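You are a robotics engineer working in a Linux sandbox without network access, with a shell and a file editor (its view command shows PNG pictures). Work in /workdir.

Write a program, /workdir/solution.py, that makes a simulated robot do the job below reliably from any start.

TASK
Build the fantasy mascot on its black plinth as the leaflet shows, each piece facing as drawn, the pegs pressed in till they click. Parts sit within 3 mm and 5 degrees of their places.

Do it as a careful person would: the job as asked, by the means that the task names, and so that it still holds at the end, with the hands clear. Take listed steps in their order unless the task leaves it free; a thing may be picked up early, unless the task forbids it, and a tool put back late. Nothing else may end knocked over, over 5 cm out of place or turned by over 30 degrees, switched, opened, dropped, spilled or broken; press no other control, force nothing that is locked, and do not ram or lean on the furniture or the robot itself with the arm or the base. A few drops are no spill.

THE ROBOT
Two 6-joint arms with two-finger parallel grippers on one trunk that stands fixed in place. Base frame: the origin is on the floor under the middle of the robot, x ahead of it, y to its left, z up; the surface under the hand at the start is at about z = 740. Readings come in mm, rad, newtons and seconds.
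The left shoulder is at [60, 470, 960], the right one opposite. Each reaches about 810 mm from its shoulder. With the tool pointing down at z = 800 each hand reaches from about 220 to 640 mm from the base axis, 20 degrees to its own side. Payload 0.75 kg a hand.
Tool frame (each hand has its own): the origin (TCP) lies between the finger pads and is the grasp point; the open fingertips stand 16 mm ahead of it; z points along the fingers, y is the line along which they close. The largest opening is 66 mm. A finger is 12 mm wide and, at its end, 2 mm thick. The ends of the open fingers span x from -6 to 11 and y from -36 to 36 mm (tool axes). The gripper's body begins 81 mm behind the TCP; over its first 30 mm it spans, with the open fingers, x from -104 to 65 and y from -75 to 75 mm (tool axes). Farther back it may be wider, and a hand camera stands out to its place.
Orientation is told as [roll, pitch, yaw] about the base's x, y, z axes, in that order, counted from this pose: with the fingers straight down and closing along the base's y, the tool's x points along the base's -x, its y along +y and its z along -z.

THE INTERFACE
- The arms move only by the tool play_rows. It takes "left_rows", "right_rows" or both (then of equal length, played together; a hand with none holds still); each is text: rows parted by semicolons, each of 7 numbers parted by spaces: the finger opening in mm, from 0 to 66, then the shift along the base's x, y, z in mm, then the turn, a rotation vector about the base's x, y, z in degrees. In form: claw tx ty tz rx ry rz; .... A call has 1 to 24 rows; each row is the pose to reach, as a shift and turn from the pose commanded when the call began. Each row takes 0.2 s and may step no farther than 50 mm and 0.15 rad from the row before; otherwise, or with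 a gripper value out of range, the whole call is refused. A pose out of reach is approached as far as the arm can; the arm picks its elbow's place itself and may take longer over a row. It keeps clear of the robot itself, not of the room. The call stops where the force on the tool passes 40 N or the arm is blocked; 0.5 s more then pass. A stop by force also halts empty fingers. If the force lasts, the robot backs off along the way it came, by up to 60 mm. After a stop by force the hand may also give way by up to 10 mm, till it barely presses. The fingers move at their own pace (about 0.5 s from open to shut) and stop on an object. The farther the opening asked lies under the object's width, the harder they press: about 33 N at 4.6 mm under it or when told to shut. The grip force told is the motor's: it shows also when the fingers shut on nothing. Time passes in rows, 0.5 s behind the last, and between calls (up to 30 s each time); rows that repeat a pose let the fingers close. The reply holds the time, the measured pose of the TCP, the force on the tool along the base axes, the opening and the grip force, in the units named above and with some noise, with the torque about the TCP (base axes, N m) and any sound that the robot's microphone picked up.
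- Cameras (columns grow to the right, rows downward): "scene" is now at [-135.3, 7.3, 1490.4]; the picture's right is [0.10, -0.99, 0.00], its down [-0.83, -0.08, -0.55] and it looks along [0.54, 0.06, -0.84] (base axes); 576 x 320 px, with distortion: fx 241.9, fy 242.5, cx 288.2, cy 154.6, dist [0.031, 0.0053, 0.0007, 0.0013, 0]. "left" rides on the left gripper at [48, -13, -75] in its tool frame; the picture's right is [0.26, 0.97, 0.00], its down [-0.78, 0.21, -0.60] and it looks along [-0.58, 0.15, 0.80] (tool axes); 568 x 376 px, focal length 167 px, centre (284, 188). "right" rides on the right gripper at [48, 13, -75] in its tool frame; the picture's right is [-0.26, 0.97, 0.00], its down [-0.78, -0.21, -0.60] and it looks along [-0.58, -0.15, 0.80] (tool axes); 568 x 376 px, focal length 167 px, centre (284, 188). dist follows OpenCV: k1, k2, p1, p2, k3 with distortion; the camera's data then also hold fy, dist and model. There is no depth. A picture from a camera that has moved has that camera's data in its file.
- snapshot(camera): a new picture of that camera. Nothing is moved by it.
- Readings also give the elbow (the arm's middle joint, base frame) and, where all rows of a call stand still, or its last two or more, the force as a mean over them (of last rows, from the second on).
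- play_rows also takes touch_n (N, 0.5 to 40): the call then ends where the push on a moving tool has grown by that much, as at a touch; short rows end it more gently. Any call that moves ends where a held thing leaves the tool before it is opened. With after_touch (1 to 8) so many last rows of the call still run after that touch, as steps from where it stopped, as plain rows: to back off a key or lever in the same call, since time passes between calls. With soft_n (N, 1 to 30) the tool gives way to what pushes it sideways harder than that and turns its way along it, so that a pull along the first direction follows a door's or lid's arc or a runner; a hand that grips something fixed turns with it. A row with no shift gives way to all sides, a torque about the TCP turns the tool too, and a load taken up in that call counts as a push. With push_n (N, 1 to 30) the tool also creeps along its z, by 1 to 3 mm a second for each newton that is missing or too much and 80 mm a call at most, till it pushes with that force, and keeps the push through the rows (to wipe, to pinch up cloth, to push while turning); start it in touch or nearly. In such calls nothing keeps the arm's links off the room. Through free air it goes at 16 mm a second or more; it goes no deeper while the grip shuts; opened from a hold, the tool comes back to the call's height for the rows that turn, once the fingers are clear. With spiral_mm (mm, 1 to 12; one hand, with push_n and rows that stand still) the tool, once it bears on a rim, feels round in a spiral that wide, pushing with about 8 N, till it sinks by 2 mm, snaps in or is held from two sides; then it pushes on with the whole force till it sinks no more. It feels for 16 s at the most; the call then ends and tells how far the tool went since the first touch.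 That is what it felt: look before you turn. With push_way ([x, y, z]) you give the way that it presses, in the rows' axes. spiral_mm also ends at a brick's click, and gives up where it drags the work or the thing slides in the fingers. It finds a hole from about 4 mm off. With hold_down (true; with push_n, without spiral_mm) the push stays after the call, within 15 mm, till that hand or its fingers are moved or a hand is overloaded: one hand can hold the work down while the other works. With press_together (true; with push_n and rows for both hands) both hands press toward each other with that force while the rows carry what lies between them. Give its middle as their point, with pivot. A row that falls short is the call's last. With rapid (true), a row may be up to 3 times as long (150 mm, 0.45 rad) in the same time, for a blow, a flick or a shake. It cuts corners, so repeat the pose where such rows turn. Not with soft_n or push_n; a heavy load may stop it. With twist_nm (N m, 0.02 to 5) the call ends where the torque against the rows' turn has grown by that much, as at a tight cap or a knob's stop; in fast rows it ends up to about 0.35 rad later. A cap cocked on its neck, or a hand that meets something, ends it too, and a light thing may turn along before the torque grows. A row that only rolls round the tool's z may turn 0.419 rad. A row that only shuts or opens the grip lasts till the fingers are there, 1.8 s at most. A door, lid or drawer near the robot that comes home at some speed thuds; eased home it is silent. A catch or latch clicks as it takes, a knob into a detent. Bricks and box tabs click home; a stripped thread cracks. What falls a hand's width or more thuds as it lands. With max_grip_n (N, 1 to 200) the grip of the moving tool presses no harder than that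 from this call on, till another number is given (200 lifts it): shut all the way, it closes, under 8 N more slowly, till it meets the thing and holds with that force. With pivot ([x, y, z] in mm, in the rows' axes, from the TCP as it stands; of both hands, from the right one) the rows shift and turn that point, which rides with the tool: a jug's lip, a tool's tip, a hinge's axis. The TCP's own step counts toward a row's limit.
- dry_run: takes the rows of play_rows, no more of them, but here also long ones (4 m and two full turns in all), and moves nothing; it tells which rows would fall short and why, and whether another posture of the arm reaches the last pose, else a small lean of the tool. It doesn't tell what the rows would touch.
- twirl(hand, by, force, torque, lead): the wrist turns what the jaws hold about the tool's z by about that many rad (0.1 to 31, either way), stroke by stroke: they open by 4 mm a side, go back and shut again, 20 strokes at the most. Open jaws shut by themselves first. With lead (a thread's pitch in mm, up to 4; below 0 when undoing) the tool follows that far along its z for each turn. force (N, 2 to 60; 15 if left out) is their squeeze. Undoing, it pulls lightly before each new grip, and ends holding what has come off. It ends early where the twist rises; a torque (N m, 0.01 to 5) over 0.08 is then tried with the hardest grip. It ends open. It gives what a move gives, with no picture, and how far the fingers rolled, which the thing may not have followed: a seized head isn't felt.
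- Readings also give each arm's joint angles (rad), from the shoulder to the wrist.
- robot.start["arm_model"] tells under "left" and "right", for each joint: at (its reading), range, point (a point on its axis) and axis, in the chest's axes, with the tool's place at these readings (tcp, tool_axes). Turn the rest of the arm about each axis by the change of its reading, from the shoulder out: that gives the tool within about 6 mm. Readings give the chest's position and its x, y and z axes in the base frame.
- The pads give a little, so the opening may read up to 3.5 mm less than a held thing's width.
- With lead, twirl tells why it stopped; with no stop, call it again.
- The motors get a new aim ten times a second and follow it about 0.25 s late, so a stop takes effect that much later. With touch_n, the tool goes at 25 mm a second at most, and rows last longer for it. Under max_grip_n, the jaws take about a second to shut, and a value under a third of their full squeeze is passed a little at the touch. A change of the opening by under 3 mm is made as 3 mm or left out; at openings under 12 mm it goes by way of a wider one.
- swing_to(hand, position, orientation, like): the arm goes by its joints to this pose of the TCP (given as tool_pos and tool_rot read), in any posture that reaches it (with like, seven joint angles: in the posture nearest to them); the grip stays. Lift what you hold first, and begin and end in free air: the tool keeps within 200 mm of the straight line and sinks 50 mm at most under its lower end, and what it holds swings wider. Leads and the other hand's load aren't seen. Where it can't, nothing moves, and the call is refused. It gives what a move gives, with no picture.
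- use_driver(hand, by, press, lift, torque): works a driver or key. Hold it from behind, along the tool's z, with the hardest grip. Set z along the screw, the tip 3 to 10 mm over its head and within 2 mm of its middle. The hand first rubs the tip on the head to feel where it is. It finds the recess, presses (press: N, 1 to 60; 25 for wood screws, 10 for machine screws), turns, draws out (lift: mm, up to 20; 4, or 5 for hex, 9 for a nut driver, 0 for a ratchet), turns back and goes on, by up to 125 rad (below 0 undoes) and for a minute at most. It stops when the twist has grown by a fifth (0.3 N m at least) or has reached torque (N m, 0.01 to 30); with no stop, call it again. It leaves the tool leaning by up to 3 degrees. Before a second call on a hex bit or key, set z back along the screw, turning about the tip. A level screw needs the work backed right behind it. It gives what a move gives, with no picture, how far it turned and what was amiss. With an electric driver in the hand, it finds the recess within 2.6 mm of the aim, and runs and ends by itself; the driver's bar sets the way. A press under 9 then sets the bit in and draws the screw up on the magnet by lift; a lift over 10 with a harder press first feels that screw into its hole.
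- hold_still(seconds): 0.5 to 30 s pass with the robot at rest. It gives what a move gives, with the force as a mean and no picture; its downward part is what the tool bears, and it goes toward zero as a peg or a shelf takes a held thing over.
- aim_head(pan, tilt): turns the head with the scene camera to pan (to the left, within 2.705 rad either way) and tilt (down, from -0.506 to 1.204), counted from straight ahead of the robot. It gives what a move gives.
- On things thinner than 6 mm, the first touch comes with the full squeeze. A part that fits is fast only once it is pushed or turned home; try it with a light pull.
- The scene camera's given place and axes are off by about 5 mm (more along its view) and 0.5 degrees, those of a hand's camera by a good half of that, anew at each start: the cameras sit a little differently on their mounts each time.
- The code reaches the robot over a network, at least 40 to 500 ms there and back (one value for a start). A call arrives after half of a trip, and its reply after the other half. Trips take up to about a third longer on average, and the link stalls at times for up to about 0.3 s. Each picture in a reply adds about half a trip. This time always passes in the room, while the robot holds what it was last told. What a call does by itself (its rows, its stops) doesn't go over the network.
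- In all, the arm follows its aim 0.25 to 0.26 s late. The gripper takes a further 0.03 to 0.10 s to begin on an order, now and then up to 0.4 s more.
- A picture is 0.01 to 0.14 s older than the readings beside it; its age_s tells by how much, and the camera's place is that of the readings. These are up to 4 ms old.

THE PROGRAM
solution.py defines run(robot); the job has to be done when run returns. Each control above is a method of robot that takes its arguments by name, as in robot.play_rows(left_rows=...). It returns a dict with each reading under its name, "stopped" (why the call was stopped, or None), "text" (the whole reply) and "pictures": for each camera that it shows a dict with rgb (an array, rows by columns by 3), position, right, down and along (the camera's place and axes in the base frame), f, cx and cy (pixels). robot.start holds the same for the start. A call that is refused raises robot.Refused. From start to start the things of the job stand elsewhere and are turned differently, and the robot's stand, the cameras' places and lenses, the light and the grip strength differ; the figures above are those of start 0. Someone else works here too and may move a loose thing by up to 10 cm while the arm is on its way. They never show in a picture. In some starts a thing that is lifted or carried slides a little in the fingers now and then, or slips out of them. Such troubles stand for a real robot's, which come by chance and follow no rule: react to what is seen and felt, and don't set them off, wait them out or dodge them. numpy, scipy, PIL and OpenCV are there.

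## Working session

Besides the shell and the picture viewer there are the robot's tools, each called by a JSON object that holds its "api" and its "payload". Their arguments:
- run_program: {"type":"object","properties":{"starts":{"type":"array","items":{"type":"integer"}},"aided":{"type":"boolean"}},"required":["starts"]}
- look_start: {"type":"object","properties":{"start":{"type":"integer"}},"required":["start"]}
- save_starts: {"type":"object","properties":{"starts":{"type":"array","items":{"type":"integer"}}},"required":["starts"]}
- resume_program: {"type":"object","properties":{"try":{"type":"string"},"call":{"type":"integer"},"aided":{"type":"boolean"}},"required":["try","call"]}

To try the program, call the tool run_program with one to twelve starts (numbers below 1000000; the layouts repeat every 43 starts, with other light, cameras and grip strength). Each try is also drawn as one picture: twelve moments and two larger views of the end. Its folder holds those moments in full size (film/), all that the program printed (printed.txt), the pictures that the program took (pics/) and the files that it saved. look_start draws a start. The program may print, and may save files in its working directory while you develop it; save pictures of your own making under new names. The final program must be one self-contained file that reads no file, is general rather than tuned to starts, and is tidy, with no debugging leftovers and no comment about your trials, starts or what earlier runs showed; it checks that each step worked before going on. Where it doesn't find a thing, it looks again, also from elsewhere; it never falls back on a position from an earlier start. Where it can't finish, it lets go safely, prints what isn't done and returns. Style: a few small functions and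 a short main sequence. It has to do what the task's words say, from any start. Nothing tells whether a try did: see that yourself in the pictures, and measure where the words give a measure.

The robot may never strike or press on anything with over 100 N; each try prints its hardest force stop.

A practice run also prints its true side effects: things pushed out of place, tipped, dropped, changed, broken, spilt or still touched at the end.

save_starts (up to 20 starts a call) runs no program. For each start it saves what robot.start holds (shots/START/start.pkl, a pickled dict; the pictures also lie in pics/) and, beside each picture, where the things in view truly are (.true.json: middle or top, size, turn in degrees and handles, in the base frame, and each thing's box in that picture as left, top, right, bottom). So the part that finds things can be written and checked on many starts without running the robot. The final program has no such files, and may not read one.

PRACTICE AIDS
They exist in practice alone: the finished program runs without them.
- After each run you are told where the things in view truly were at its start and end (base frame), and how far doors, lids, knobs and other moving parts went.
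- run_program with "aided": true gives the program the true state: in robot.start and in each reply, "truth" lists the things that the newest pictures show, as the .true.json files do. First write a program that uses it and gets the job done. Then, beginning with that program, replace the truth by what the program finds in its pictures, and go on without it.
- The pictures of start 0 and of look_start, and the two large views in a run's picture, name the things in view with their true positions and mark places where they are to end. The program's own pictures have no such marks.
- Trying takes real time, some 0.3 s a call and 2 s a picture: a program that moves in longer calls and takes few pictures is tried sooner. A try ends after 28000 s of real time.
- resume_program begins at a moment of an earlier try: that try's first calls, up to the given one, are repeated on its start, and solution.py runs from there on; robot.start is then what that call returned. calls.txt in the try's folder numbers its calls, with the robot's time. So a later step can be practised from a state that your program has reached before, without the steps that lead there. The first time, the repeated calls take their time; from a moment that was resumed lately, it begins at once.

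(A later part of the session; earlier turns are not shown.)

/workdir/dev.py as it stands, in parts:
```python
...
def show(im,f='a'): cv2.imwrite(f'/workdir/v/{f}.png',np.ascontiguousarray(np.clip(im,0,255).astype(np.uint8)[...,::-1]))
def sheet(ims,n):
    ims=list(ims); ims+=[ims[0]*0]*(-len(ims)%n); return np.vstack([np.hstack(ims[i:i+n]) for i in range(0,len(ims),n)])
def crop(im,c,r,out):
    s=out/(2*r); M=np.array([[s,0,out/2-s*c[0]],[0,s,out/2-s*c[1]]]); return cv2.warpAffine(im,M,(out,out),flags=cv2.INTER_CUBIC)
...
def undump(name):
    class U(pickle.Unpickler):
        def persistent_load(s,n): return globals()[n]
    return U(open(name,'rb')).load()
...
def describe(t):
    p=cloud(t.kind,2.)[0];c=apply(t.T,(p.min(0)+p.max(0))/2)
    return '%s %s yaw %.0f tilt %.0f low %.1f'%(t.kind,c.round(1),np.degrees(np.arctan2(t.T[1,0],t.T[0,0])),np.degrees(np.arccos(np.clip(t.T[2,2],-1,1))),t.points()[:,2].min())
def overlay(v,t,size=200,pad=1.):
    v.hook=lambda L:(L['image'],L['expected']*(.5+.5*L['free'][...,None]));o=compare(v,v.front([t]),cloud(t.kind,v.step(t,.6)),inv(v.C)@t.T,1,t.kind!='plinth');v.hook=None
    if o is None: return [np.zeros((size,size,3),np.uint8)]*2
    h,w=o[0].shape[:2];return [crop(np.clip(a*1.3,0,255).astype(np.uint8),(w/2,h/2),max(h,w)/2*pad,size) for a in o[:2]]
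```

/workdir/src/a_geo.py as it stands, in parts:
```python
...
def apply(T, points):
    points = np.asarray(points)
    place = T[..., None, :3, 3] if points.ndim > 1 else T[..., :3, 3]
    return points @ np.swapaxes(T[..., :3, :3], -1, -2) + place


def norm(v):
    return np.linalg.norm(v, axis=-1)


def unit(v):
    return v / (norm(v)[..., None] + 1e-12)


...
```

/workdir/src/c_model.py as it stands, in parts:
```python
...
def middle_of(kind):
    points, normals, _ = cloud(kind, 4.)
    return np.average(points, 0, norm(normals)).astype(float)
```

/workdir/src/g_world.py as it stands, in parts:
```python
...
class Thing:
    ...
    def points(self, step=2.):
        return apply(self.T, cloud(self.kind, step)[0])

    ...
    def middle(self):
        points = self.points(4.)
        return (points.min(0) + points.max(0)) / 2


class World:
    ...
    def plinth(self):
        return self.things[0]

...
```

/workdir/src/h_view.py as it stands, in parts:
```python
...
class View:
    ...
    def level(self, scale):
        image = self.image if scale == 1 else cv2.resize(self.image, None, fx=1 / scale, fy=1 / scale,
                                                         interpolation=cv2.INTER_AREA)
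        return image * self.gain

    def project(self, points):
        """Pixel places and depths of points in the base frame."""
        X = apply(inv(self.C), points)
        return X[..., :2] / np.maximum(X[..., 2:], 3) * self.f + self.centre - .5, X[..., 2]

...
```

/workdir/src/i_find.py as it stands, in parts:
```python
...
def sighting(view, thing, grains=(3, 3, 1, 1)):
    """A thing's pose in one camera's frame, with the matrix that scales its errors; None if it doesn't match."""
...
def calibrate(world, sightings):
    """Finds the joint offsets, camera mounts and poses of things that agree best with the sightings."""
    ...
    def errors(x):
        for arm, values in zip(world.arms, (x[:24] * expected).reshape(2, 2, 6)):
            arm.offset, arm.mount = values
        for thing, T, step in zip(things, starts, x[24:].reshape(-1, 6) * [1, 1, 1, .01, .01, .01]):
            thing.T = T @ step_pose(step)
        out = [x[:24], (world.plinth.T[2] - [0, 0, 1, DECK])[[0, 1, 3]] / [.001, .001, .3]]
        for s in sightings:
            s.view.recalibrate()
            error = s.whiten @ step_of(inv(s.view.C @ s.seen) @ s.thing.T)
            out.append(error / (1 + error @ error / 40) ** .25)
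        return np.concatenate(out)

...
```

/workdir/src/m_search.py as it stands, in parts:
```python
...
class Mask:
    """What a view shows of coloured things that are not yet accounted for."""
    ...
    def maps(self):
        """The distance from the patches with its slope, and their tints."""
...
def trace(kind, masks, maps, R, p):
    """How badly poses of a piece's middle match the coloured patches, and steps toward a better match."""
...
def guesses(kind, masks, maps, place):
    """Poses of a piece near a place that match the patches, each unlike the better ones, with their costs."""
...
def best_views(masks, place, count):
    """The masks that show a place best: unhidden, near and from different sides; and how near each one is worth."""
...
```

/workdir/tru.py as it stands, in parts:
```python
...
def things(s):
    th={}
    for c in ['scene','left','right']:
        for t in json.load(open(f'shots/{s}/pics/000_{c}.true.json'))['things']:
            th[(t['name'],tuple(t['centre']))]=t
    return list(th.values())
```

{"api": "run_program", "payload": {"starts": [8,39]}}

```text
start 8: the program ran to its end; ended at 281 s after 197 calls; force stops 0; side effects: none; picture: runs/016_start8/film.png
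truly, at the start (base frame, mm): mascot plinth middle [375.0, -85.0, 751.0], turned -90.0 degrees; mascot body middle [266.0, 165.0, 773.0], turned 99.0 degrees; front leg middle [530.0, -108.0, 749.0], turned -177.0 degrees; front leg middle [527.0, 259.0, 749.0], turned -92.0 degrees; big hind leg middle [476.0, -25.0, 750.0], turned -122.0 degrees; big hind leg middle [467.0, -103.0, 750.0], turned 8.0 degrees; back spine middle [303.0, -259.0, 771.0], turned -91.0 degrees; back spine middle [302.0, -300.0, 771.0], turned 89.0 degrees; back spine middle [302.0, -345.0, 771.0], turned -1.0 degrees; back spine middle [300.0, -391.0, 771.0], turned -91.0 degrees; back spine middle [299.0, -432.0, 771.0], turned 89.0 degrees; ruffed neck middle [550.0, 177.0, 757.0], turned -85.0 degrees; curved tail middle [513.0, 165.0, 751.0], turned 112.0 degrees; left wing middle [525.0, -494.0, 744.0], turned 74.0 degrees; right wing middle [537.0, -225.0, 747.0], turned 131.0 degrees; mascot head middle [241.0, 382.0, 761.0], turned -41.0 degrees
truly, at the end (base frame, mm): mascot plinth middle [375.0, -85.0, 751.0], turned -90.0 degrees; mascot body middle [266.0, 165.0, 773.0], turned 99.0 degrees; front leg middle [530.0, -108.0, 749.0], turned -177.0 degrees; front leg middle [527.0, 259.0, 749.0], turned -92.0 degrees; big hind leg middle [476.0, -25.0, 750.0], turned -122.0 degrees; big hind leg middle [467.0, -103.0, 750.0], turned 8.0 degrees; back spine middle [303.0, -259.0, 771.0], turned -91.0 degrees; back spine middle [302.0, -300.0, 771.0], turned 89.0 degrees; back spine middle [302.0, -345.0, 771.0], turned -1.0 degrees; back spine middle [300.0, -391.0, 771.0], turned -91.0 degrees; back spine middle [299.0, -432.0, 771.0], turned 89.0 degrees; ruffed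 neck middle [550.0, 177.0, 757.0], turned -85.0 degrees; curved tail middle [513.0, 165.0, 751.0], turned 112.0 degrees; left wing middle [525.0, -494.0, 744.0], turned 74.0 degrees; right wing middle [537.0, -225.0, 747.0], turned 131.0 degrees; mascot head middle [241.0, 382.0, 761.0], turned -41.0 degrees

start 39: the program ran to its end; ended at 362 s after 257 calls; force stops 0; side effects: none; picture: runs/016_start39/film.png
truly, at the start (base frame, mm): mascot plinth middle [365.0, -20.0, 751.0], turned -90.0 degrees; mascot body middle [233.0, 186.0, 773.0], turned -71.0 degrees; front leg middle [456.0, -79.0, 749.0], turned -140.0 degrees; front leg middle [306.0, 148.0, 773.0], turned 169.0 degrees; big hind leg middle [573.0, 354.0, 750.0], turned -136.0 degrees; big hind leg middle [517.0, 128.0, 750.0], turned -98.0 degrees; back spine middle [290.0, -195.0, 771.0], turned -90.0 degrees; back spine middle [290.0, -237.0, 771.0], turned 90.0 degrees; back spine middle [291.0, -282.0, 771.0], turned 0.0 degrees; back spine middle [290.0, -327.0, 771.0], turned -90.0 degrees; back spine middle [290.0, -369.0, 771.0], turned 90.0 degrees; ruffed neck middle [480.0, 384.0, 757.0], turned -144.0 degrees; curved tail middle [631.0, 306.0, 748.0], turned -67.0 degrees; left wing middle [524.0, -192.0, 744.0], turned -47.0 degrees; right wing middle [420.0, -445.0, 755.0], turned 176.0 degrees; mascot head middle [216.0, 390.0, 761.0], turned -135.0 degrees
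truly, at the end (base frame, mm): mascot plinth middle [365.0, -20.0, 751.0], turned -90.0 degrees; mascot body middle [233.0, 186.0, 773.0], turned -71.0 degrees; front leg middle [482.0, -43.0, 755.0], turned 47.0 degrees; front leg middle [306.0, 148.0, 773.0], turned 169.0 degrees; big hind leg middle [573.0, 354.0, 750.0], turned -136.0 degrees; big hind leg middle [517.0, 128.0, 750.0], turned -98.0 degrees; back spine middle [290.0, -195.0, 771.0], turned -90.0 degrees; back spine middle [290.0, -237.0, 771.0], turned 90.0 degrees; back spine middle [291.0, -282.0, 771.0], turned 0.0 degrees; back spine middle [290.0, -327.0, 771.0], turned -90.0 degrees; back spine middle [290.0, -369.0, 771.0], turned 90.0 degrees; ruffed neck middle [480.0, 384.0, 757.0], turned -144.0 degrees; curved tail middle [631.0, 306.0, 748.0], turned -67.0 degrees; left wing middle [524.0, -192.0, 744.0], turned -47.0 degrees; right wing middle [420.0, -445.0, 755.0], turned 176.0 degrees; mascot head middle [216.0, 390.0, 761.0], turned -135.0 degrees
```

```bash
cd /workdir; cut -c1-190 runs/016_start8/say.txt | tail -n +6
```

```text
[126 12]     ['body'] [262. 175. 779.] 1.4 [0.194] ('body', array([0.75, 0.97, 1.  , 0.99]))
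[135 13] green 532.5 [144. 149. 164. 278.]
[135 14]     ['head'] [248. 377. 762.] 1.1 [0.188] ('head', array([0.95, 1.  , 1.  , 0.81]))
[142 15] pink 382.7 [ 350.  507.  793. 1122.]
[142 17]     ['left wing', 'right wing', 'tail'] [ 523. -218.  764.] 1.8 [0.154 0.168] ('right wing', array([0.68, 0.62, 0.81, 0.62]))
[152 18] pink 373.3 [142. 149. 159. 260.]
[152 19]     ['left wing', 'tail'] [ 512. -492.  759.] 0.7 [0.12] ('left wing', array([0.74, 1.  , 1.  , 1.  ]))
[165 20] pink 197.2 [148. 154. 158. 372.]
[165 21]     ['tail'] [507. 164. 756.] 0.4 [0.186 0.294] ('tail', array([1., 1., 1., 1.]))
[175 22] orange 112.6 [136. 142. 146. 267.]
[175 22]     ['hind leg', 'flame'] [ 461. -107.  758.] 0.8 [0.211] ('hind leg', array([0.93, 0.94, 0.94, 0.97]))
[180 23] orange 109.0 [133. 140. 169. 289.]
[180 24]     ['hind leg', 'flame'] [460. -23. 757.] 0.9 [0.196 0.196] ('hind leg', array([0.95, 0.91, 0.94, 0.95]))
[190 25] orange 93.0 [138. 142. 152. 286.]
[190 25]     ['flame'] [ 243. -113.  753.] 0.9 [0.159 0.16 ] ('flame', array([1.  , 0.95, 1.  , 0.89]))
[199 26] purple 118.1 [152. 229. 269. 506.]
[199 27]     ['front leg'] [ 515. -101.  757.] 1.0 [0.258] ('front leg', array([0.95, 0.94, 0.73, 0.95]))
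[205 27] purple 94.6 [139. 151. 159. 196.]
[205 28]     ['front leg'] [515. 252. 754.] 0.7 [0.201] ('front leg', array([0.96, 0.9 , 0.82, 0.9 ]))
[214 29] purple 78.8 [143. 316. 325. 411.]
[214 30]     ['front leg'] [ 521. -126.  754.] 1.0 [0.204] ('front leg', array([0.98, 0.93, 0.74, 0.87]))
[220 30] yellow 76.8 [183. 187. 205. 346.]
[220 31]     ['neck', 'spine'] [544. 176. 754.] 1.1 [0.228] ('neck', array([0.98, 0.97, 0.99, 0.79]))
[228 31] yellow 21.8 [127. 129. 141. 231.]
[228 32]     ['spine'] [ 295. -342.  772.] 1.0 [0.159 0.159] ('spine', array([0.92, 0.83, 0.87, 0.63]))
[235 33] yellow 18.6 [127. 135. 135. 269.]
[235 33]     ['spine'] [ 296. -256.  773.] 1.0 [0.179 0.192] ('spine', array([0.78, 0.86, 0.76, 0.69]))
[235 33] yellow 16.1 [150. 157. 180. 219.]
[235 33]     ['spine'] [ 293. -388.  774.] 1.2 [0.237 0.28 ] ('spine', array([0.83, 0.76, 0.73, 0.79]))
[240 34] yellow 15.3 [129. 134. 162. 227.]
[240 34]     ['spine'] [ 296. -296.  773.] 0.6 [0.165 0.165] ('spine', array([0.87, 0.91, 0.86, 0.89]))
[246 35] yellow 11.8 [141. 143. 170. 221.]
[246 35]     ['spine'] [ 292. -428.  772.] 1.0 [0.161 0.161] ('spine', array([0.86, 0.84, 0.86, 0.69]))
[254 36] blue 25.4 [119. 135. 190. 211.]
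[254 37]     ['left ear', 'right ear'] [200. -28. 749.] 0.8 [0.193] ('left ear', array([1.  , 0.97, 0.89, 0.99]))
[264 37] blue 22.0 [117. 129. 144. 312.]
[264 38]     ['right ear'] [ 518. -384.  752.] 1.8 [0.173 0.173] ('right ear', array([0.98, 0.97, 0.98, 0.7 ]))
[275 39] red 5.5 [130. 140. 151. 302.]
[275 39]     ['left horn', 'right horn'] [ 226. -233.  746.] 1.9 [0.308 0.366] ('left horn', array([0.93, 0.87, 0.46, 0.7 ]))
[281 40] red 4.9 [190. 222. 237. 284.]
[281 41]     ['left horn', 'right horn'] [ 208. -373.  748.] 1.1 [0.197 0.197] ('right horn', array([0.81, 0.78, 0.85, 0.83]))
[281 41] red 2.4 [133. 150. 162. 296.]
[281 41]     ['left horn'] [ 213. -244.  746.] 2.2 [0.232 0.245] ('left horn', array([0.88, 0.69, 0.34, 0.66]))
[281 41] done 21 []
[281 41] plinth [368.8 -64.2 762. ] yaw -91 tilt 0 low 761.8
[281 41] body [261.3 168.7 771.1] yaw 98 tilt 0 low 737.3
[281 41] head [237.6 386.9 758.8] yaw -41 tilt 0 low 736.8
[281 41] right wing [ 531.2 -221.2  747.3] yaw 131 tilt 112 low 740.0
[281 41] left wing [ 522.5 -491.2  744. ] yaw 74 tilt 75 low 740.1
[281 41] tail [509.2 166.3 747.3] yaw 112 tilt 66 low 735.5
[281 41] hind leg [ 460.1 -101.   748.2] yaw 8 tilt 88 low 738.1
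[281 41] hind leg [470.6 -23.6 747.6] yaw -123 tilt 89 low 737.6
[281 41] flame [ 247.7 -114.1  746.9] yaw 97 tilt 94 low 739.5
[281 41] front leg [523.  260.4 744.6] yaw -93 tilt 89 low 735.2
[281 41] front leg [ 524.2 -104.8  747.9] yaw -178 tilt 89 low 738.6
[281 41] neck [546.4 178.1 752.9] yaw -86 tilt 60 low 735.7
[281 41] spine [ 297.6 -344.1  770.7] yaw -1 tilt 0 low 748.8
[281 41] spine [ 298.  -257.4  771.6] yaw -92 tilt 0 low 749.7
[281 41] spine [ 296.8 -386.   772.3] yaw 91 tilt 31 low 752.4
[281 41] spine [ 296.6 -299.3  770.2] yaw 89 tilt 1 low 748.3
[281 41] spine [ 294.7 -431.3  770.4] yaw 90 tilt 1 low 748.4
[281 41] left ear [193.1 -21.6 744.9] yaw -24 tilt 101 low 738.7
[281 41] right ear [ 525.8 -391.1  745.6] yaw 104 tilt 104 low 739.5
[281 41] right horn [ 211.  -365.4  745.8] yaw -60 tilt 81 low 739.8
[281 41] left horn [ 225.7 -245.5  744.1] yaw 114 tilt 101 low 739.8
```

```bash
cd /workdir; cut -c1-190 runs/016_start39/say.txt | tail -n +6 | grep -v "^\[[0-9 ]*\] [a-z]* [0-9.]* \[" | cut -c1-150 | head -80; cat > t.py <<'E'
from dev import *
w,S,V,M,VV=undump('runs/016_start8/survey.pkl')
VV=[v for v in VV if v.arm]
masks=None
ims=[]
for k in (5,6,9,11,14,20):
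    t=w.things[k]
    d=[norm(v.C[:3,3]-t.middle)+1000*(not(0<v.project(t.middle)[0][1]<170 and 100<v.project(t.middle)[0][0]<470)) for v in VV]
    for i in np.argsort(d)[:3]: ims+=overlay(VV[i],t,190)
show(sheet(ims,6))
E
python t.py
```

```text
[113 12]     ['body'] [230. 182. 774.] 2.2 [0.225] ('body', array([0.84, 0.95, 0.97, 0.81]))
[122 14]     ['head'] [211. 378. 763.] 4.9 [1.458] []
[122 15]     ['head'] [230. 406. 755.] 4.2 [1.452 1.454] []
[122 15]     ['head'] [215. 358. 783.] 4.8 [1.364 1.365 1.365 1.367 1.383 1.39  1.391 1.405] []
[127 16]     ['head'] [190. 394. 750.] 4.1 [1.457] []
[137 17]     ['head'] [ 762. -573.  853.] 7.0 [1.261 1.261 1.262 1.263 1.264 1.268 1.281 1.306] []
[137 19]     ['head'] [193. 359. 753.] 4.3 [0.497 1.525] ('head', array([0.77, 0.85, 0.97, 0.97]))
[137 19]     ['head'] [238. 385. 779.] 3.7 [0.475] ('head', array([0.98, 0.98, 0.94, 0.82]))
[143 20]     ['head'] [ 791. -587.  843.] 7.4 [1.256 1.259 1.266 1.269 1.27  1.271 1.278 1.286] []
[156 23]     ['left wing', 'right wing', 'tail'] [ 499. -190.  764.] 0.8 [0.146 0.188] ('left wing', array([1.  , 0.89, 0.9 , 1.  ]))
[165 25]     ['right wing', 'tail'] [ 411. -427.  759.] 0.6 [0.132 0.132] ('right wing', array([1., 1., 1., 1.]))
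[178 27]     ['tail'] [623. 292. 755.] 0.1 [0.156 0.156] ('tail', array([1.  , 0.94, 1.  , 0.96]))
[186 28]     ['hind leg', 'flame'] [560. 349. 757.] 0.6 [0.169 0.169] ('hind leg', array([0.91, 0.94, 0.96, 0.94]))
[196 30]     ['hind leg', 'flame'] [ 458. -132.  753.] 0.5 [0.162 0.172] ('flame', array([1.  , 1.  , 1.  , 0.95]))
[205 31]     ['hind leg'] [503. 120. 753.] 1.0 [0.212 0.212] ('hind leg', array([0.91, 0.95, 0.93, 0.98]))
[214 33]     ['front leg'] [318. 145. 759.] 1.9 [0.196 0.197] ('front leg', array([0.92, 0.54, 0.92, 0.61]))
[216 33]     ['front leg'] [450. -91. 754.] 11.0 [1] []
[220 34]     ['front leg'] [433. -72. 755.] 12.1 [1] []
[226 35]     ['front leg'] [ 468. -103.  751.] 10.3 [1] []
[232 36]     ['front leg'] [310. -38. 747.] 4.6 [1.191 1.195 1.218 1.232 1.239 1.262 1.403 1.485] []
[238 38]     ['front leg'] [311.  19. 747.] 5.6 [1.208 1.208 1.218 1.249 1.264 1.268 1.397 1.418] []
[243 39]     ['front leg'] [309. -80. 747.] 4.8 [1.159 1.195 1.199 1.202 1.214 1.216 1.321 1.439] []
[256 42]     ['front leg'] [215.  40. 749.] 19.8 [1] []
[262 43]     ['neck', 'spine'] [480. 380. 757.] 1.1 [0.18] ('neck', array([1.  , 0.96, 0.94, 0.61]))
[270 44]     ['spine'] [ 285. -283.  773.] 0.9 [0.167 0.168] ('spine', array([0.85, 0.79, 0.85, 0.68]))
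[279 45]     ['spine'] [ 284. -197.  773.] 1.1 [0.143] ('spine', array([0.67, 0.77, 0.87, 0.63]))
[279 46]     ['spine'] [ 282. -328.  774.] 1.7 [0.149 0.197] ('spine', array([0.67, 0.68, 0.56, 0.81]))
[282 46]     ['spine'] [232. 400. 754.] 2.8 [0.323 0.35 ] ('spine', array([0.66, 0.66, 0.81, 0.85]))
[285 47]     ['spine'] [ 284. -239.  773.] 1.0 [0.161 0.161] ('spine', array([0.71, 0.89, 0.74, 0.79]))
[285 48]     ['spine'] [213. 374. 758.] 2.8 [0.414 0.429] ('spine', array([0.98, 0.78, 0.96, 0.87]))
[292 49]     ['spine'] [ 282. -370.  772.] 1.4 [0.152 0.152] ('spine', array([0.73, 0.68, 0.67, 0.58]))
[292 50]     ['left ear', 'right ear'] [213.  39. 748.] 0.8 [0.194 0.254] ('left ear', array([0.97, 0.96, 0.99, 0.89]))
[303 51]     ['right ear'] [228. -83. 748.] 0.9 [0.202 0.236] ('right ear', array([0.9 , 0.95, 0.95, 0.87]))
[315 53]     ['left horn', 'right horn'] [465.   4. 747.] 1.7 [0.161 0.161] ('right horn', array([0.84, 0.72, 0.8 , 0.68]))
[315 54]     ['head'] [211. 380. 762.] 4.1 [1.478] []
[315 54]     ['head'] [231. 406. 754.] 1.1 [0.203] ('head', array([0.98, 0.94, 0.97, 0.99]))
[324 56]     ['front leg'] [309. -43. 747.] 4.4 [1.183 1.187 1.188 1.204 1.221 1.351 1.354 1.403] []
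[330 57]     ['front leg'] [309. -86. 747.] 3.0 [1.204 1.208 1.21  1.212 1.233 1.235 1.235 1.238] []
[336 59]     ['front leg'] [311.  22. 747.] 4.4 [1.21  1.233 1.237 1.264 1.271 1.325 1.333 1.339] []
[343 62]     ['front leg'] [311.  56. 747.] 5.9 [1.237 1.279 1.423 1.467 1.491 1.52  1.583 1.61 ] []
[349 63]     ['front leg'] [310.  -9. 747.] 4.8 [1.185 1.186 1.189 1.193 1.196 1.228 1.231 1.234] []
[355 65]     ['front leg'] [ 309. -113.  748.] 4.9 [0.257 0.266] ('front leg', array([0.31, 0.81, 0.23, 0.44]))
[361 67]     ['front leg'] [309. -65. 747.] 3.8 [0.264] ('front leg', array([0.36, 0.69, 0.  , 0.45]))
[361 67] plinth [360.9  -5.6 762.1] yaw -91 tilt 0 low 762.1
[361 67] body [230.7 183.5 772.5] yaw -72 tilt 0 low 738.8
[361 67] left wing [ 517.1 -197.3  743.9] yaw -48 tilt 75 low 739.9
[361 67] right wing [ 411.5 -447.   755.7] yaw 175 tilt 101 low 740.2
[361 67] tail [629.4 300.1 747.3] yaw -68 tilt 94 low 738.6
[361 67] hind leg [571.8 348.3 749.2] yaw -137 tilt 89 low 739.3
[361 67] flame [ 467.7 -139.3  746.9] yaw 39 tilt 94 low 739.5
[361 67] hind leg [514.4 122.8 748.6] yaw -98 tilt 90 low 738.3
[361 67] front leg [303.3 144.6 771.9] yaw 168 tilt 47 low 738.6
[361 67] neck [479.1 379.8 756.3] yaw -145 tilt 58 low 739.0
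[361 67] spine [ 284.4 -284.6  770.6] yaw -0 tilt 1 low 748.6
[361 67] spine [ 284.6 -198.1  771.2] yaw -91 tilt 1 low 749.2
[361 67] spine [ 282.6 -329.5  771.1] yaw -91 tilt 1 low 749.1
[361 67] spine [ 283.7 -238.5  772. ] yaw 90 tilt 0 low 750.0
[361 67] spine [ 281.9 -370.7  771. ] yaw 89 tilt 0 low 749.1
[361 67] left ear [215.7  45.1 745.2] yaw -111 tilt 103 low 739.1
[361 67] right ear [218.7 -85.7 744.8] yaw -18 tilt 103 low 738.7
[361 67] right horn [468.9  11.7 745.4] yaw -84 tilt 83 low 739.3
[361 67] head [215.5 388.  761.7] yaw -136 tilt 0 low 740.0
```

View /workdir/v/a.png

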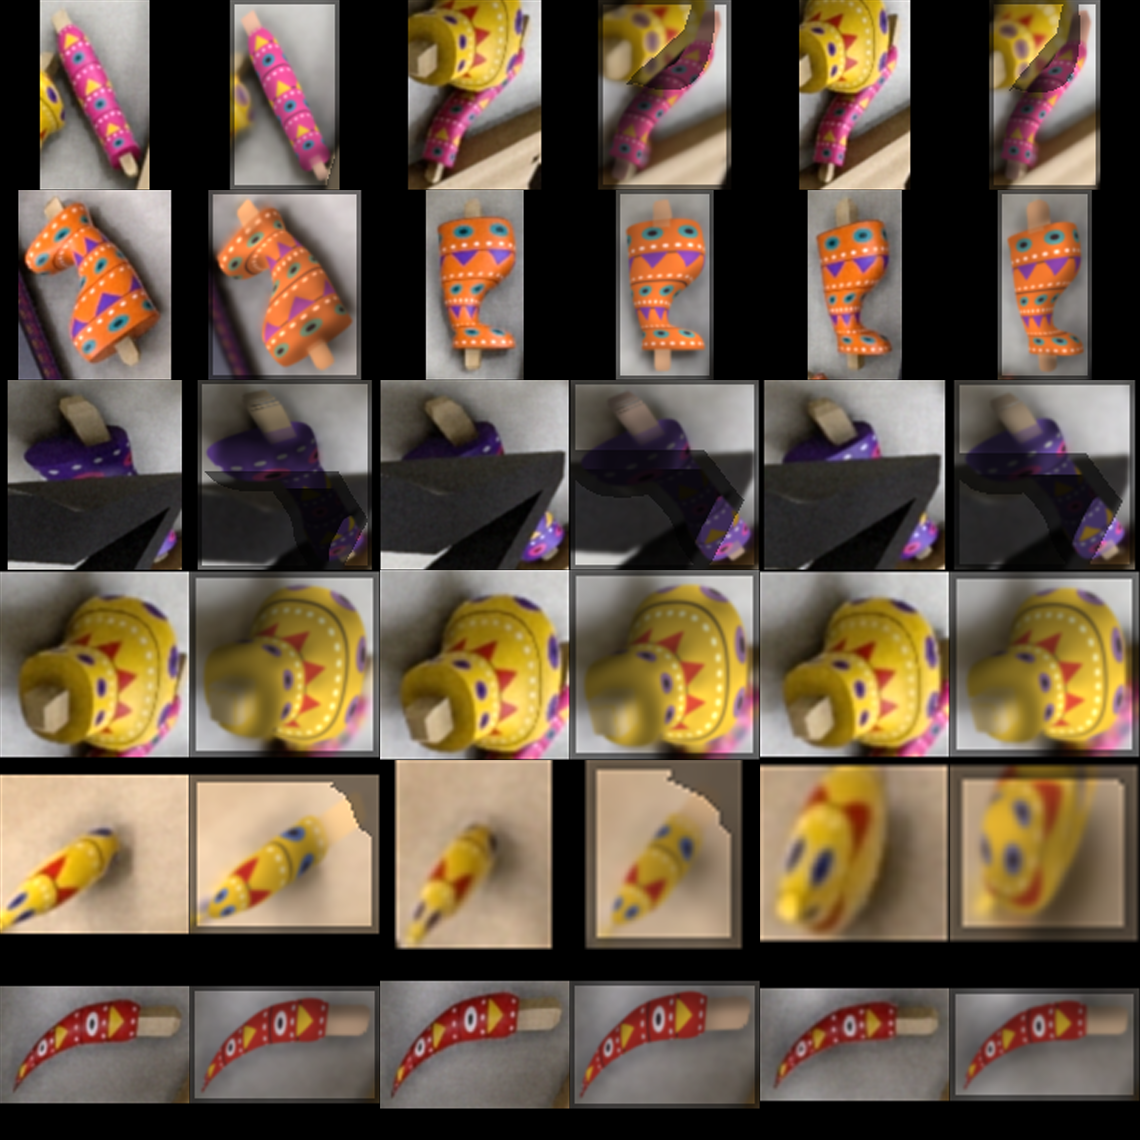

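```bash
cd /workdir; cat > t.py <<'E'
import dev
from dev import *
dev.say=print
def setup(run,keep):
    w,S,V,M,VV=undump(f'runs/{run}/survey.pkl');VV=[v for v in VV if v.arm]
    T=w.things;w.things=[t for t in T if keep(t)]
    return w,VV,T
w,VV,T=setup('016_start39',lambda t:t.kind in('plinth','body'))
masks=[Mask(v) for v in VV[:48]]
place=np.array([211,378,763.]);ms=list(best_views(masks,place,4));maps=[m.maps() for m in ms]
h=[t for t in T if t.kind=='head'][0]
print(trace('head',ms,maps,h.T[None,:3,:3],apply(h.T,middle_of('head'))[None]),apply(h.T,middle_of('head')))
for c,G in guesses('head',ms,maps,place): print(round(c,2),describe(Thing('head',G)))
ims=[]
for m,mp in zip(ms,maps):
    c=m.view.project(place)[0];ims+=[crop(m.view.level(1),c,80,200),crop(np.dstack([m.paint*30.,(m.open>100)*100.,(mp[0][...,0]<0)*100.]),c,80,200)]
show(sheet(ims,4))
w,VV,T=setup('016_start8',lambda t:t.kind!='spine')
masks=[Mask(v) for v in VV if v.call<160]
place=np.array([293,-388,774.]);ms=list(best_views(masks,place,4));maps=[m.maps() for m in ms]
for c,G in guesses('spine',ms,maps,place):
    t=Thing('spine',G);d=describe(t);r=[fit([[t]],[m.view for m in ms],[(10,.3)],g,(1.2,.005),[m.front for m in ms]).misfit[0].round(3) for g in([1.5]*3,[1]*3,[.7]*3)];print(round(c,2),d,np.array(r),describe(t))
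E
python t.py
```

```text
(array([5.004], dtype=float32), array([[ 1.726, -0.062,  0.83 , -0.047,  0.028,  0.045]])) [211.58  384.172 758.011]
4.86 head [219.  387.  757.4] yaw -124 tilt 143 low 733.8
5.06 head [219.4 391.8 765.7] yaw -121 tilt 35 low 733.6
5.53 head [217.2 390.9 762. ] yaw -114 tilt 88 low 732.9
5.54 head [222.3 390.9 766.1] yaw -125 tilt 20 low 733.4
5.81 head [222.  386.9 759.1] yaw -126 tilt 134 low 733.1
6.01 head [216.7 390.4 761.2] yaw -115 tilt 105 low 733.0
6.52 head [224.8 385.8 761. ] yaw -133 tilt 105 low 732.1
6.71 head [225.  387.4 765. ] yaw -131 tilt 53 low 732.0
1.15 spine [ 295.4 -389.8  779.4] yaw -98 tilt 158 low 755.7 [0.244 0.281 0.281] spine [ 295.2 -390.2  776.8] yaw -92 tilt 145 low 753.7
1.21 spine [ 295.6 -388.5  769.6] yaw 80 tilt 18 low 748.0 [0.215 0.234 0.233] spine [ 296.7 -385.9  772.1] yaw 91 tilt 31 low 752.3
1.26 spine [ 295.5 -389.1  779.4] yaw 83 tilt 166 low 756.0 [0.255 0.298 0.299] spine [ 295.1 -389.1  778.6] yaw 75 tilt 173 low 755.8
1.35 spine [ 295.4 -389.4  769.5] yaw -97 tilt 22 low 748.3 [0.269 0.278 0.279] spine [ 294.9 -389.   770.4] yaw -94 tilt 24 low 749.4
1.35 spine [ 295.7 -389.   779.4] yaw 65 tilt 165 low 755.9 [0.259 0.297 0.293] spine [ 295.1 -389.2  776.8] yaw 69 tilt 168 low 753.7
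1.39 spine [ 295.6 -389.7  779.2] yaw -81 tilt 159 low 755.5 [0.256 0.288 0.283] spine [ 295.1 -390.2  776.5] yaw -91 tilt 145 low 753.4
1.44 spine [ 295.7 -388.5  769.6] yaw 61 tilt 17 low 748.0 [0.258 0.296 0.252] spine [ 296.6 -386.   771.7] yaw 89 tilt 34 low 752.3
1.55 spine [ 295.3 -389.2  779.2] yaw 106 tilt 166 low 755.8 [0.259 0.289 0.289] spine [ 295.  -389.   780.6] yaw 77 tilt 178 low 758.7
```

View /workdir/v/a.png

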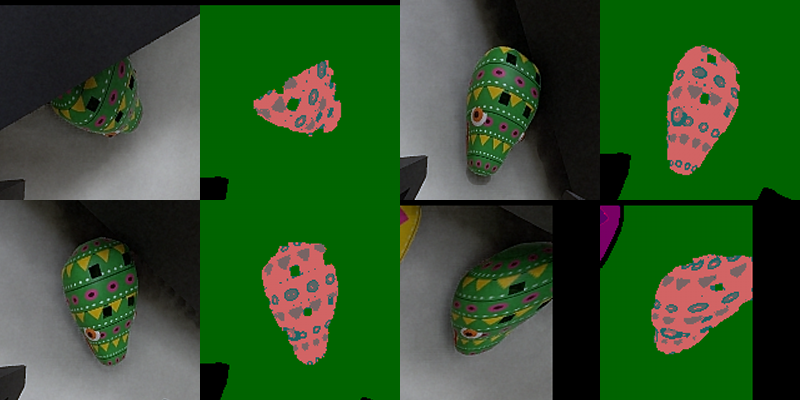

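```bash
cd /workdir; cat > t.py <<'E'
import dev
from dev import *
for run in('016_start8','016_start39'):
    w,S,V,M,VV=undump(f'runs/{run}/survey.pkl');VV=[v for v in VV if v.arm]
    N=[];t0=time.time()
    for t in w.things[1:]:
        d=np.array([norm(v.C[:3,3]-t.middle)+1000*(not(20<v.project(t.middle)[0][1]<140 and 120<v.project(t.middle)[0][0]<450)) for v in VV])
        for i in np.argsort(d)[:4]:
            if d[i]<230:
                s=sighting(VV[i],t,(2,2,1,1))
                if s: N.append(s)
    def err():
        e=[]
        for s in N:
            m=middle_of(s.thing.kind);a=apply(s.seen,m);b=apply(inv(s.view.C)@s.thing.T,m);r=unit(a);d=a-b
            e.append([norm(d-r*(d@r)),d@r])
        return np.array(e)
    print(run,len(N),time.time()-t0);e=err();print('before',np.percentile(np.abs(e),[50,90,100],axis=0).T)
    print([(a.offset,a.mount) for a in w.arms]);print(np.array([t.points()[:,2].min() for t in w.things[1:]]).round(1))
    t0=time.time();r=calibrate(w,S+N);e=err();print('after',np.percentile(np.abs(e),[50,90,100],axis=0).T,time.time()-t0,np.percentile(r,[50,90,100]))
    print([(a.offset,a.mount) for a in w.arms]);print(np.array([t.points()[:,2].min() for t in w.things[1:]]).round(1))
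E
timeout 500 python t.py
```

```text
016_start8 56 5.625880002975464
before [[ 0.736  1.779  2.252]
 [ 0.579  2.35  15.859]]
[(array([ 0.038,  0.005,  0.004, -0.104, -0.003, -0.002]), array([ 1.101,  0.805, -0.382, -0.005,  0.001,  0.001])), (array([ 0.016,  0.009, -0.018, -0.026,  0.038,  0.087]), array([-2.214,  1.879, -1.754, -0.003, -0.004, -0.001]))]
[737.3 736.8 740.  740.1 735.5 738.1 737.6 739.5 735.2 738.6 735.7 748.8 749.7 752.4 748.3 748.4 738.7 739.5 739.8 739.8]
after [[ 0.33   0.839  1.605]
 [ 0.433  1.549 16.292]] 5.6362144947052 [1.732 3.031 5.563]
[(array([ 0.036,  0.007,  0.003, -0.103, -0.003, -0.001]), array([ 1.008,  1.322, -1.57 , -0.006,  0.003,  0.002])), (array([ 0.016,  0.011, -0.021, -0.026,  0.038,  0.084]), array([-1.711,  1.546, -2.136, -0.003, -0.005, -0.002]))]
[737.7 737.3 740.1 739.9 735.  738.  737.5 739.2 735.6 738.6 736.2 748.1 749.2 753.  747.8 748.4 738.7 738.9 739.6 739. ]
016_start39 58 7.037337779998779
before [[ 0.5    1.032  1.632]
 [ 0.578  1.873 10.645]]
[(array([ 0.005, -0.003,  0.004,  0.014, -0.006,  0.037]), array([-1.542, -0.877,  1.164,  0.002,  0.   ,  0.   ])), (array([-0.011, -0.004,  0.01 ,  0.011,  0.038, -0.04 ]), array([ 0.935,  0.688,  4.028, -0.   ,  0.001, -0.   ]))]
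[738.8 739.9 740.2 738.6 739.3 739.5 738.3 738.6 739.  748.6 749.2 749.1 750.  749.1 739.1 738.7 739.3 740. ]
after [[ 0.314  0.641  1.645]
 [ 0.385  1.855 10.02 ]] 7.021966457366943 [1.742 3.772 5.612]
[(array([ 0.003, -0.004,  0.006,  0.014, -0.006,  0.039]), array([-1.6  , -0.969,  0.719,  0.001,  0.   , -0.   ])), (array([-0.011, -0.003,  0.008,  0.01 ,  0.037, -0.041]), array([ 1.384, -0.177,  3.485, -0.002, -0.   , -0.001]))]
[739.3 739.8 740.3 738.9 739.2 738.7 738.4 739.1 739.  748.2 749.1 750.4 749.4 750.  739.8 737.7 739.2 740.1]
```

```bash
cd /workdir; sed -i 's|/ \[.001, .001, .3\]\]|/ [.005, .005, 2]]|' src/i_find.py; cat >> t.py <<'E'
    P=np.array([[*t.middle[:2],t.points(1.)[:,2].min()] for t in w.things[1:] if t.kind!='spine']);c=np.linalg.lstsq(np.c_[P[:,:2]-w.plinth.T[:2,3],np.ones(len(P))],P[:,2],rcond=None)[0]
    print('plane',c*[1000,1000,1],'res',(P[:,2]-np.c_[P[:,:2]-w.plinth.T[:2,3],np.ones(len(P))]@c).round(1),'plinth',w.plinth.T[2]*[1000,1000,1,1],-w.plinth.T[:2,2]*1000)
E
timeout 500 python t.py
```

```text
016_start8 56 5.561578750610352
before [[ 0.736  1.779  2.252]
 [ 0.579  2.35  15.859]]
[(array([ 0.038,  0.005,  0.004, -0.104, -0.003, -0.002]), array([ 1.101,  0.805, -0.382, -0.005,  0.001,  0.001])), (array([ 0.016,  0.009, -0.018, -0.026,  0.038,  0.087]), array([-2.214,  1.879, -1.754, -0.003, -0.004, -0.001]))]
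[737.3 736.8 740.  740.1 735.5 738.1 737.6 739.5 735.2 738.6 735.7 748.8 749.7 752.4 748.3 748.4 738.7 739.5 739.8 739.8]
after [[ 0.304  0.832  1.6  ]
 [ 0.452  1.517 16.294]] 5.322336673736572 [1.76  3.095 5.566]
[(array([ 0.036,  0.007,  0.003, -0.103, -0.003, -0.   ]), array([ 1.023,  1.31 , -1.505, -0.006,  0.003,  0.002])), (array([ 0.016,  0.011, -0.021, -0.027,  0.038,  0.083]), array([-1.663,  1.593, -2.284, -0.004, -0.005, -0.002]))]
[737.8 737.3 740.1 739.9 735.1 738.1 737.6 739.2 735.6 738.5 736.3 748.2 749.3 753.1 747.8 748.4 738.8 738.9 739.8 739.2]
plane [ -3.736  -5.04  738.317] res [ 0.3  0.8  1.7  0.1 -1.5 -0.  -0.1  0.3 -0.5  0.6 -0.2  0.1 -0.4 -0.6 -0.6] plinth [  3.106  -2.023   1.    762.075] [-2.046 -3.091]
016_start39 58 6.229491949081421
before [[ 0.5    1.032  1.632]
 [ 0.578  1.873 10.645]]
[(array([ 0.005, -0.003,  0.004,  0.014, -0.006,  0.037]), array([-1.542, -0.877,  1.164,  0.002,  0.   ,  0.   ])), (array([-0.011, -0.004,  0.01 ,  0.011,  0.038, -0.04 ]), array([ 0.935,  0.688,  4.028, -0.   ,  0.001, -0.   ]))]
[738.8 739.9 740.2 738.6 739.3 739.5 738.3 738.6 739.  748.6 749.2 749.1 750.  749.1 739.1 738.7 739.3 740. ]
after [[ 0.321  0.634  1.803]
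 [ 0.345  1.787 10.012]] 7.238592147827148 [1.746 3.817 5.598]
[(array([ 0.003, -0.005,  0.006,  0.014, -0.006,  0.038]), array([-1.582, -1.023,  0.716,  0.001, -0.   , -0.   ])), (array([-0.011, -0.005,  0.008,  0.009,  0.037, -0.042]), array([ 1.374, -0.31 ,  3.404, -0.002,  0.   , -0.001]))]
[739.8 740.5 741.  739.8 740.  739.6 739.3 739.7 739.6 748.6 749.6 750.8 749.9 750.3 740.6 738.3 740.1 740.3]
plane [  0.358  -0.64  739.916] res [ 0.1  0.5  0.8 -0.1  0.3 -0.5 -0.7 -0.1 -0.2  0.8 -1.6  0.2  0.7] plinth [  0.401   3.521   1.    763.04 ] [ 3.517 -0.435]
```

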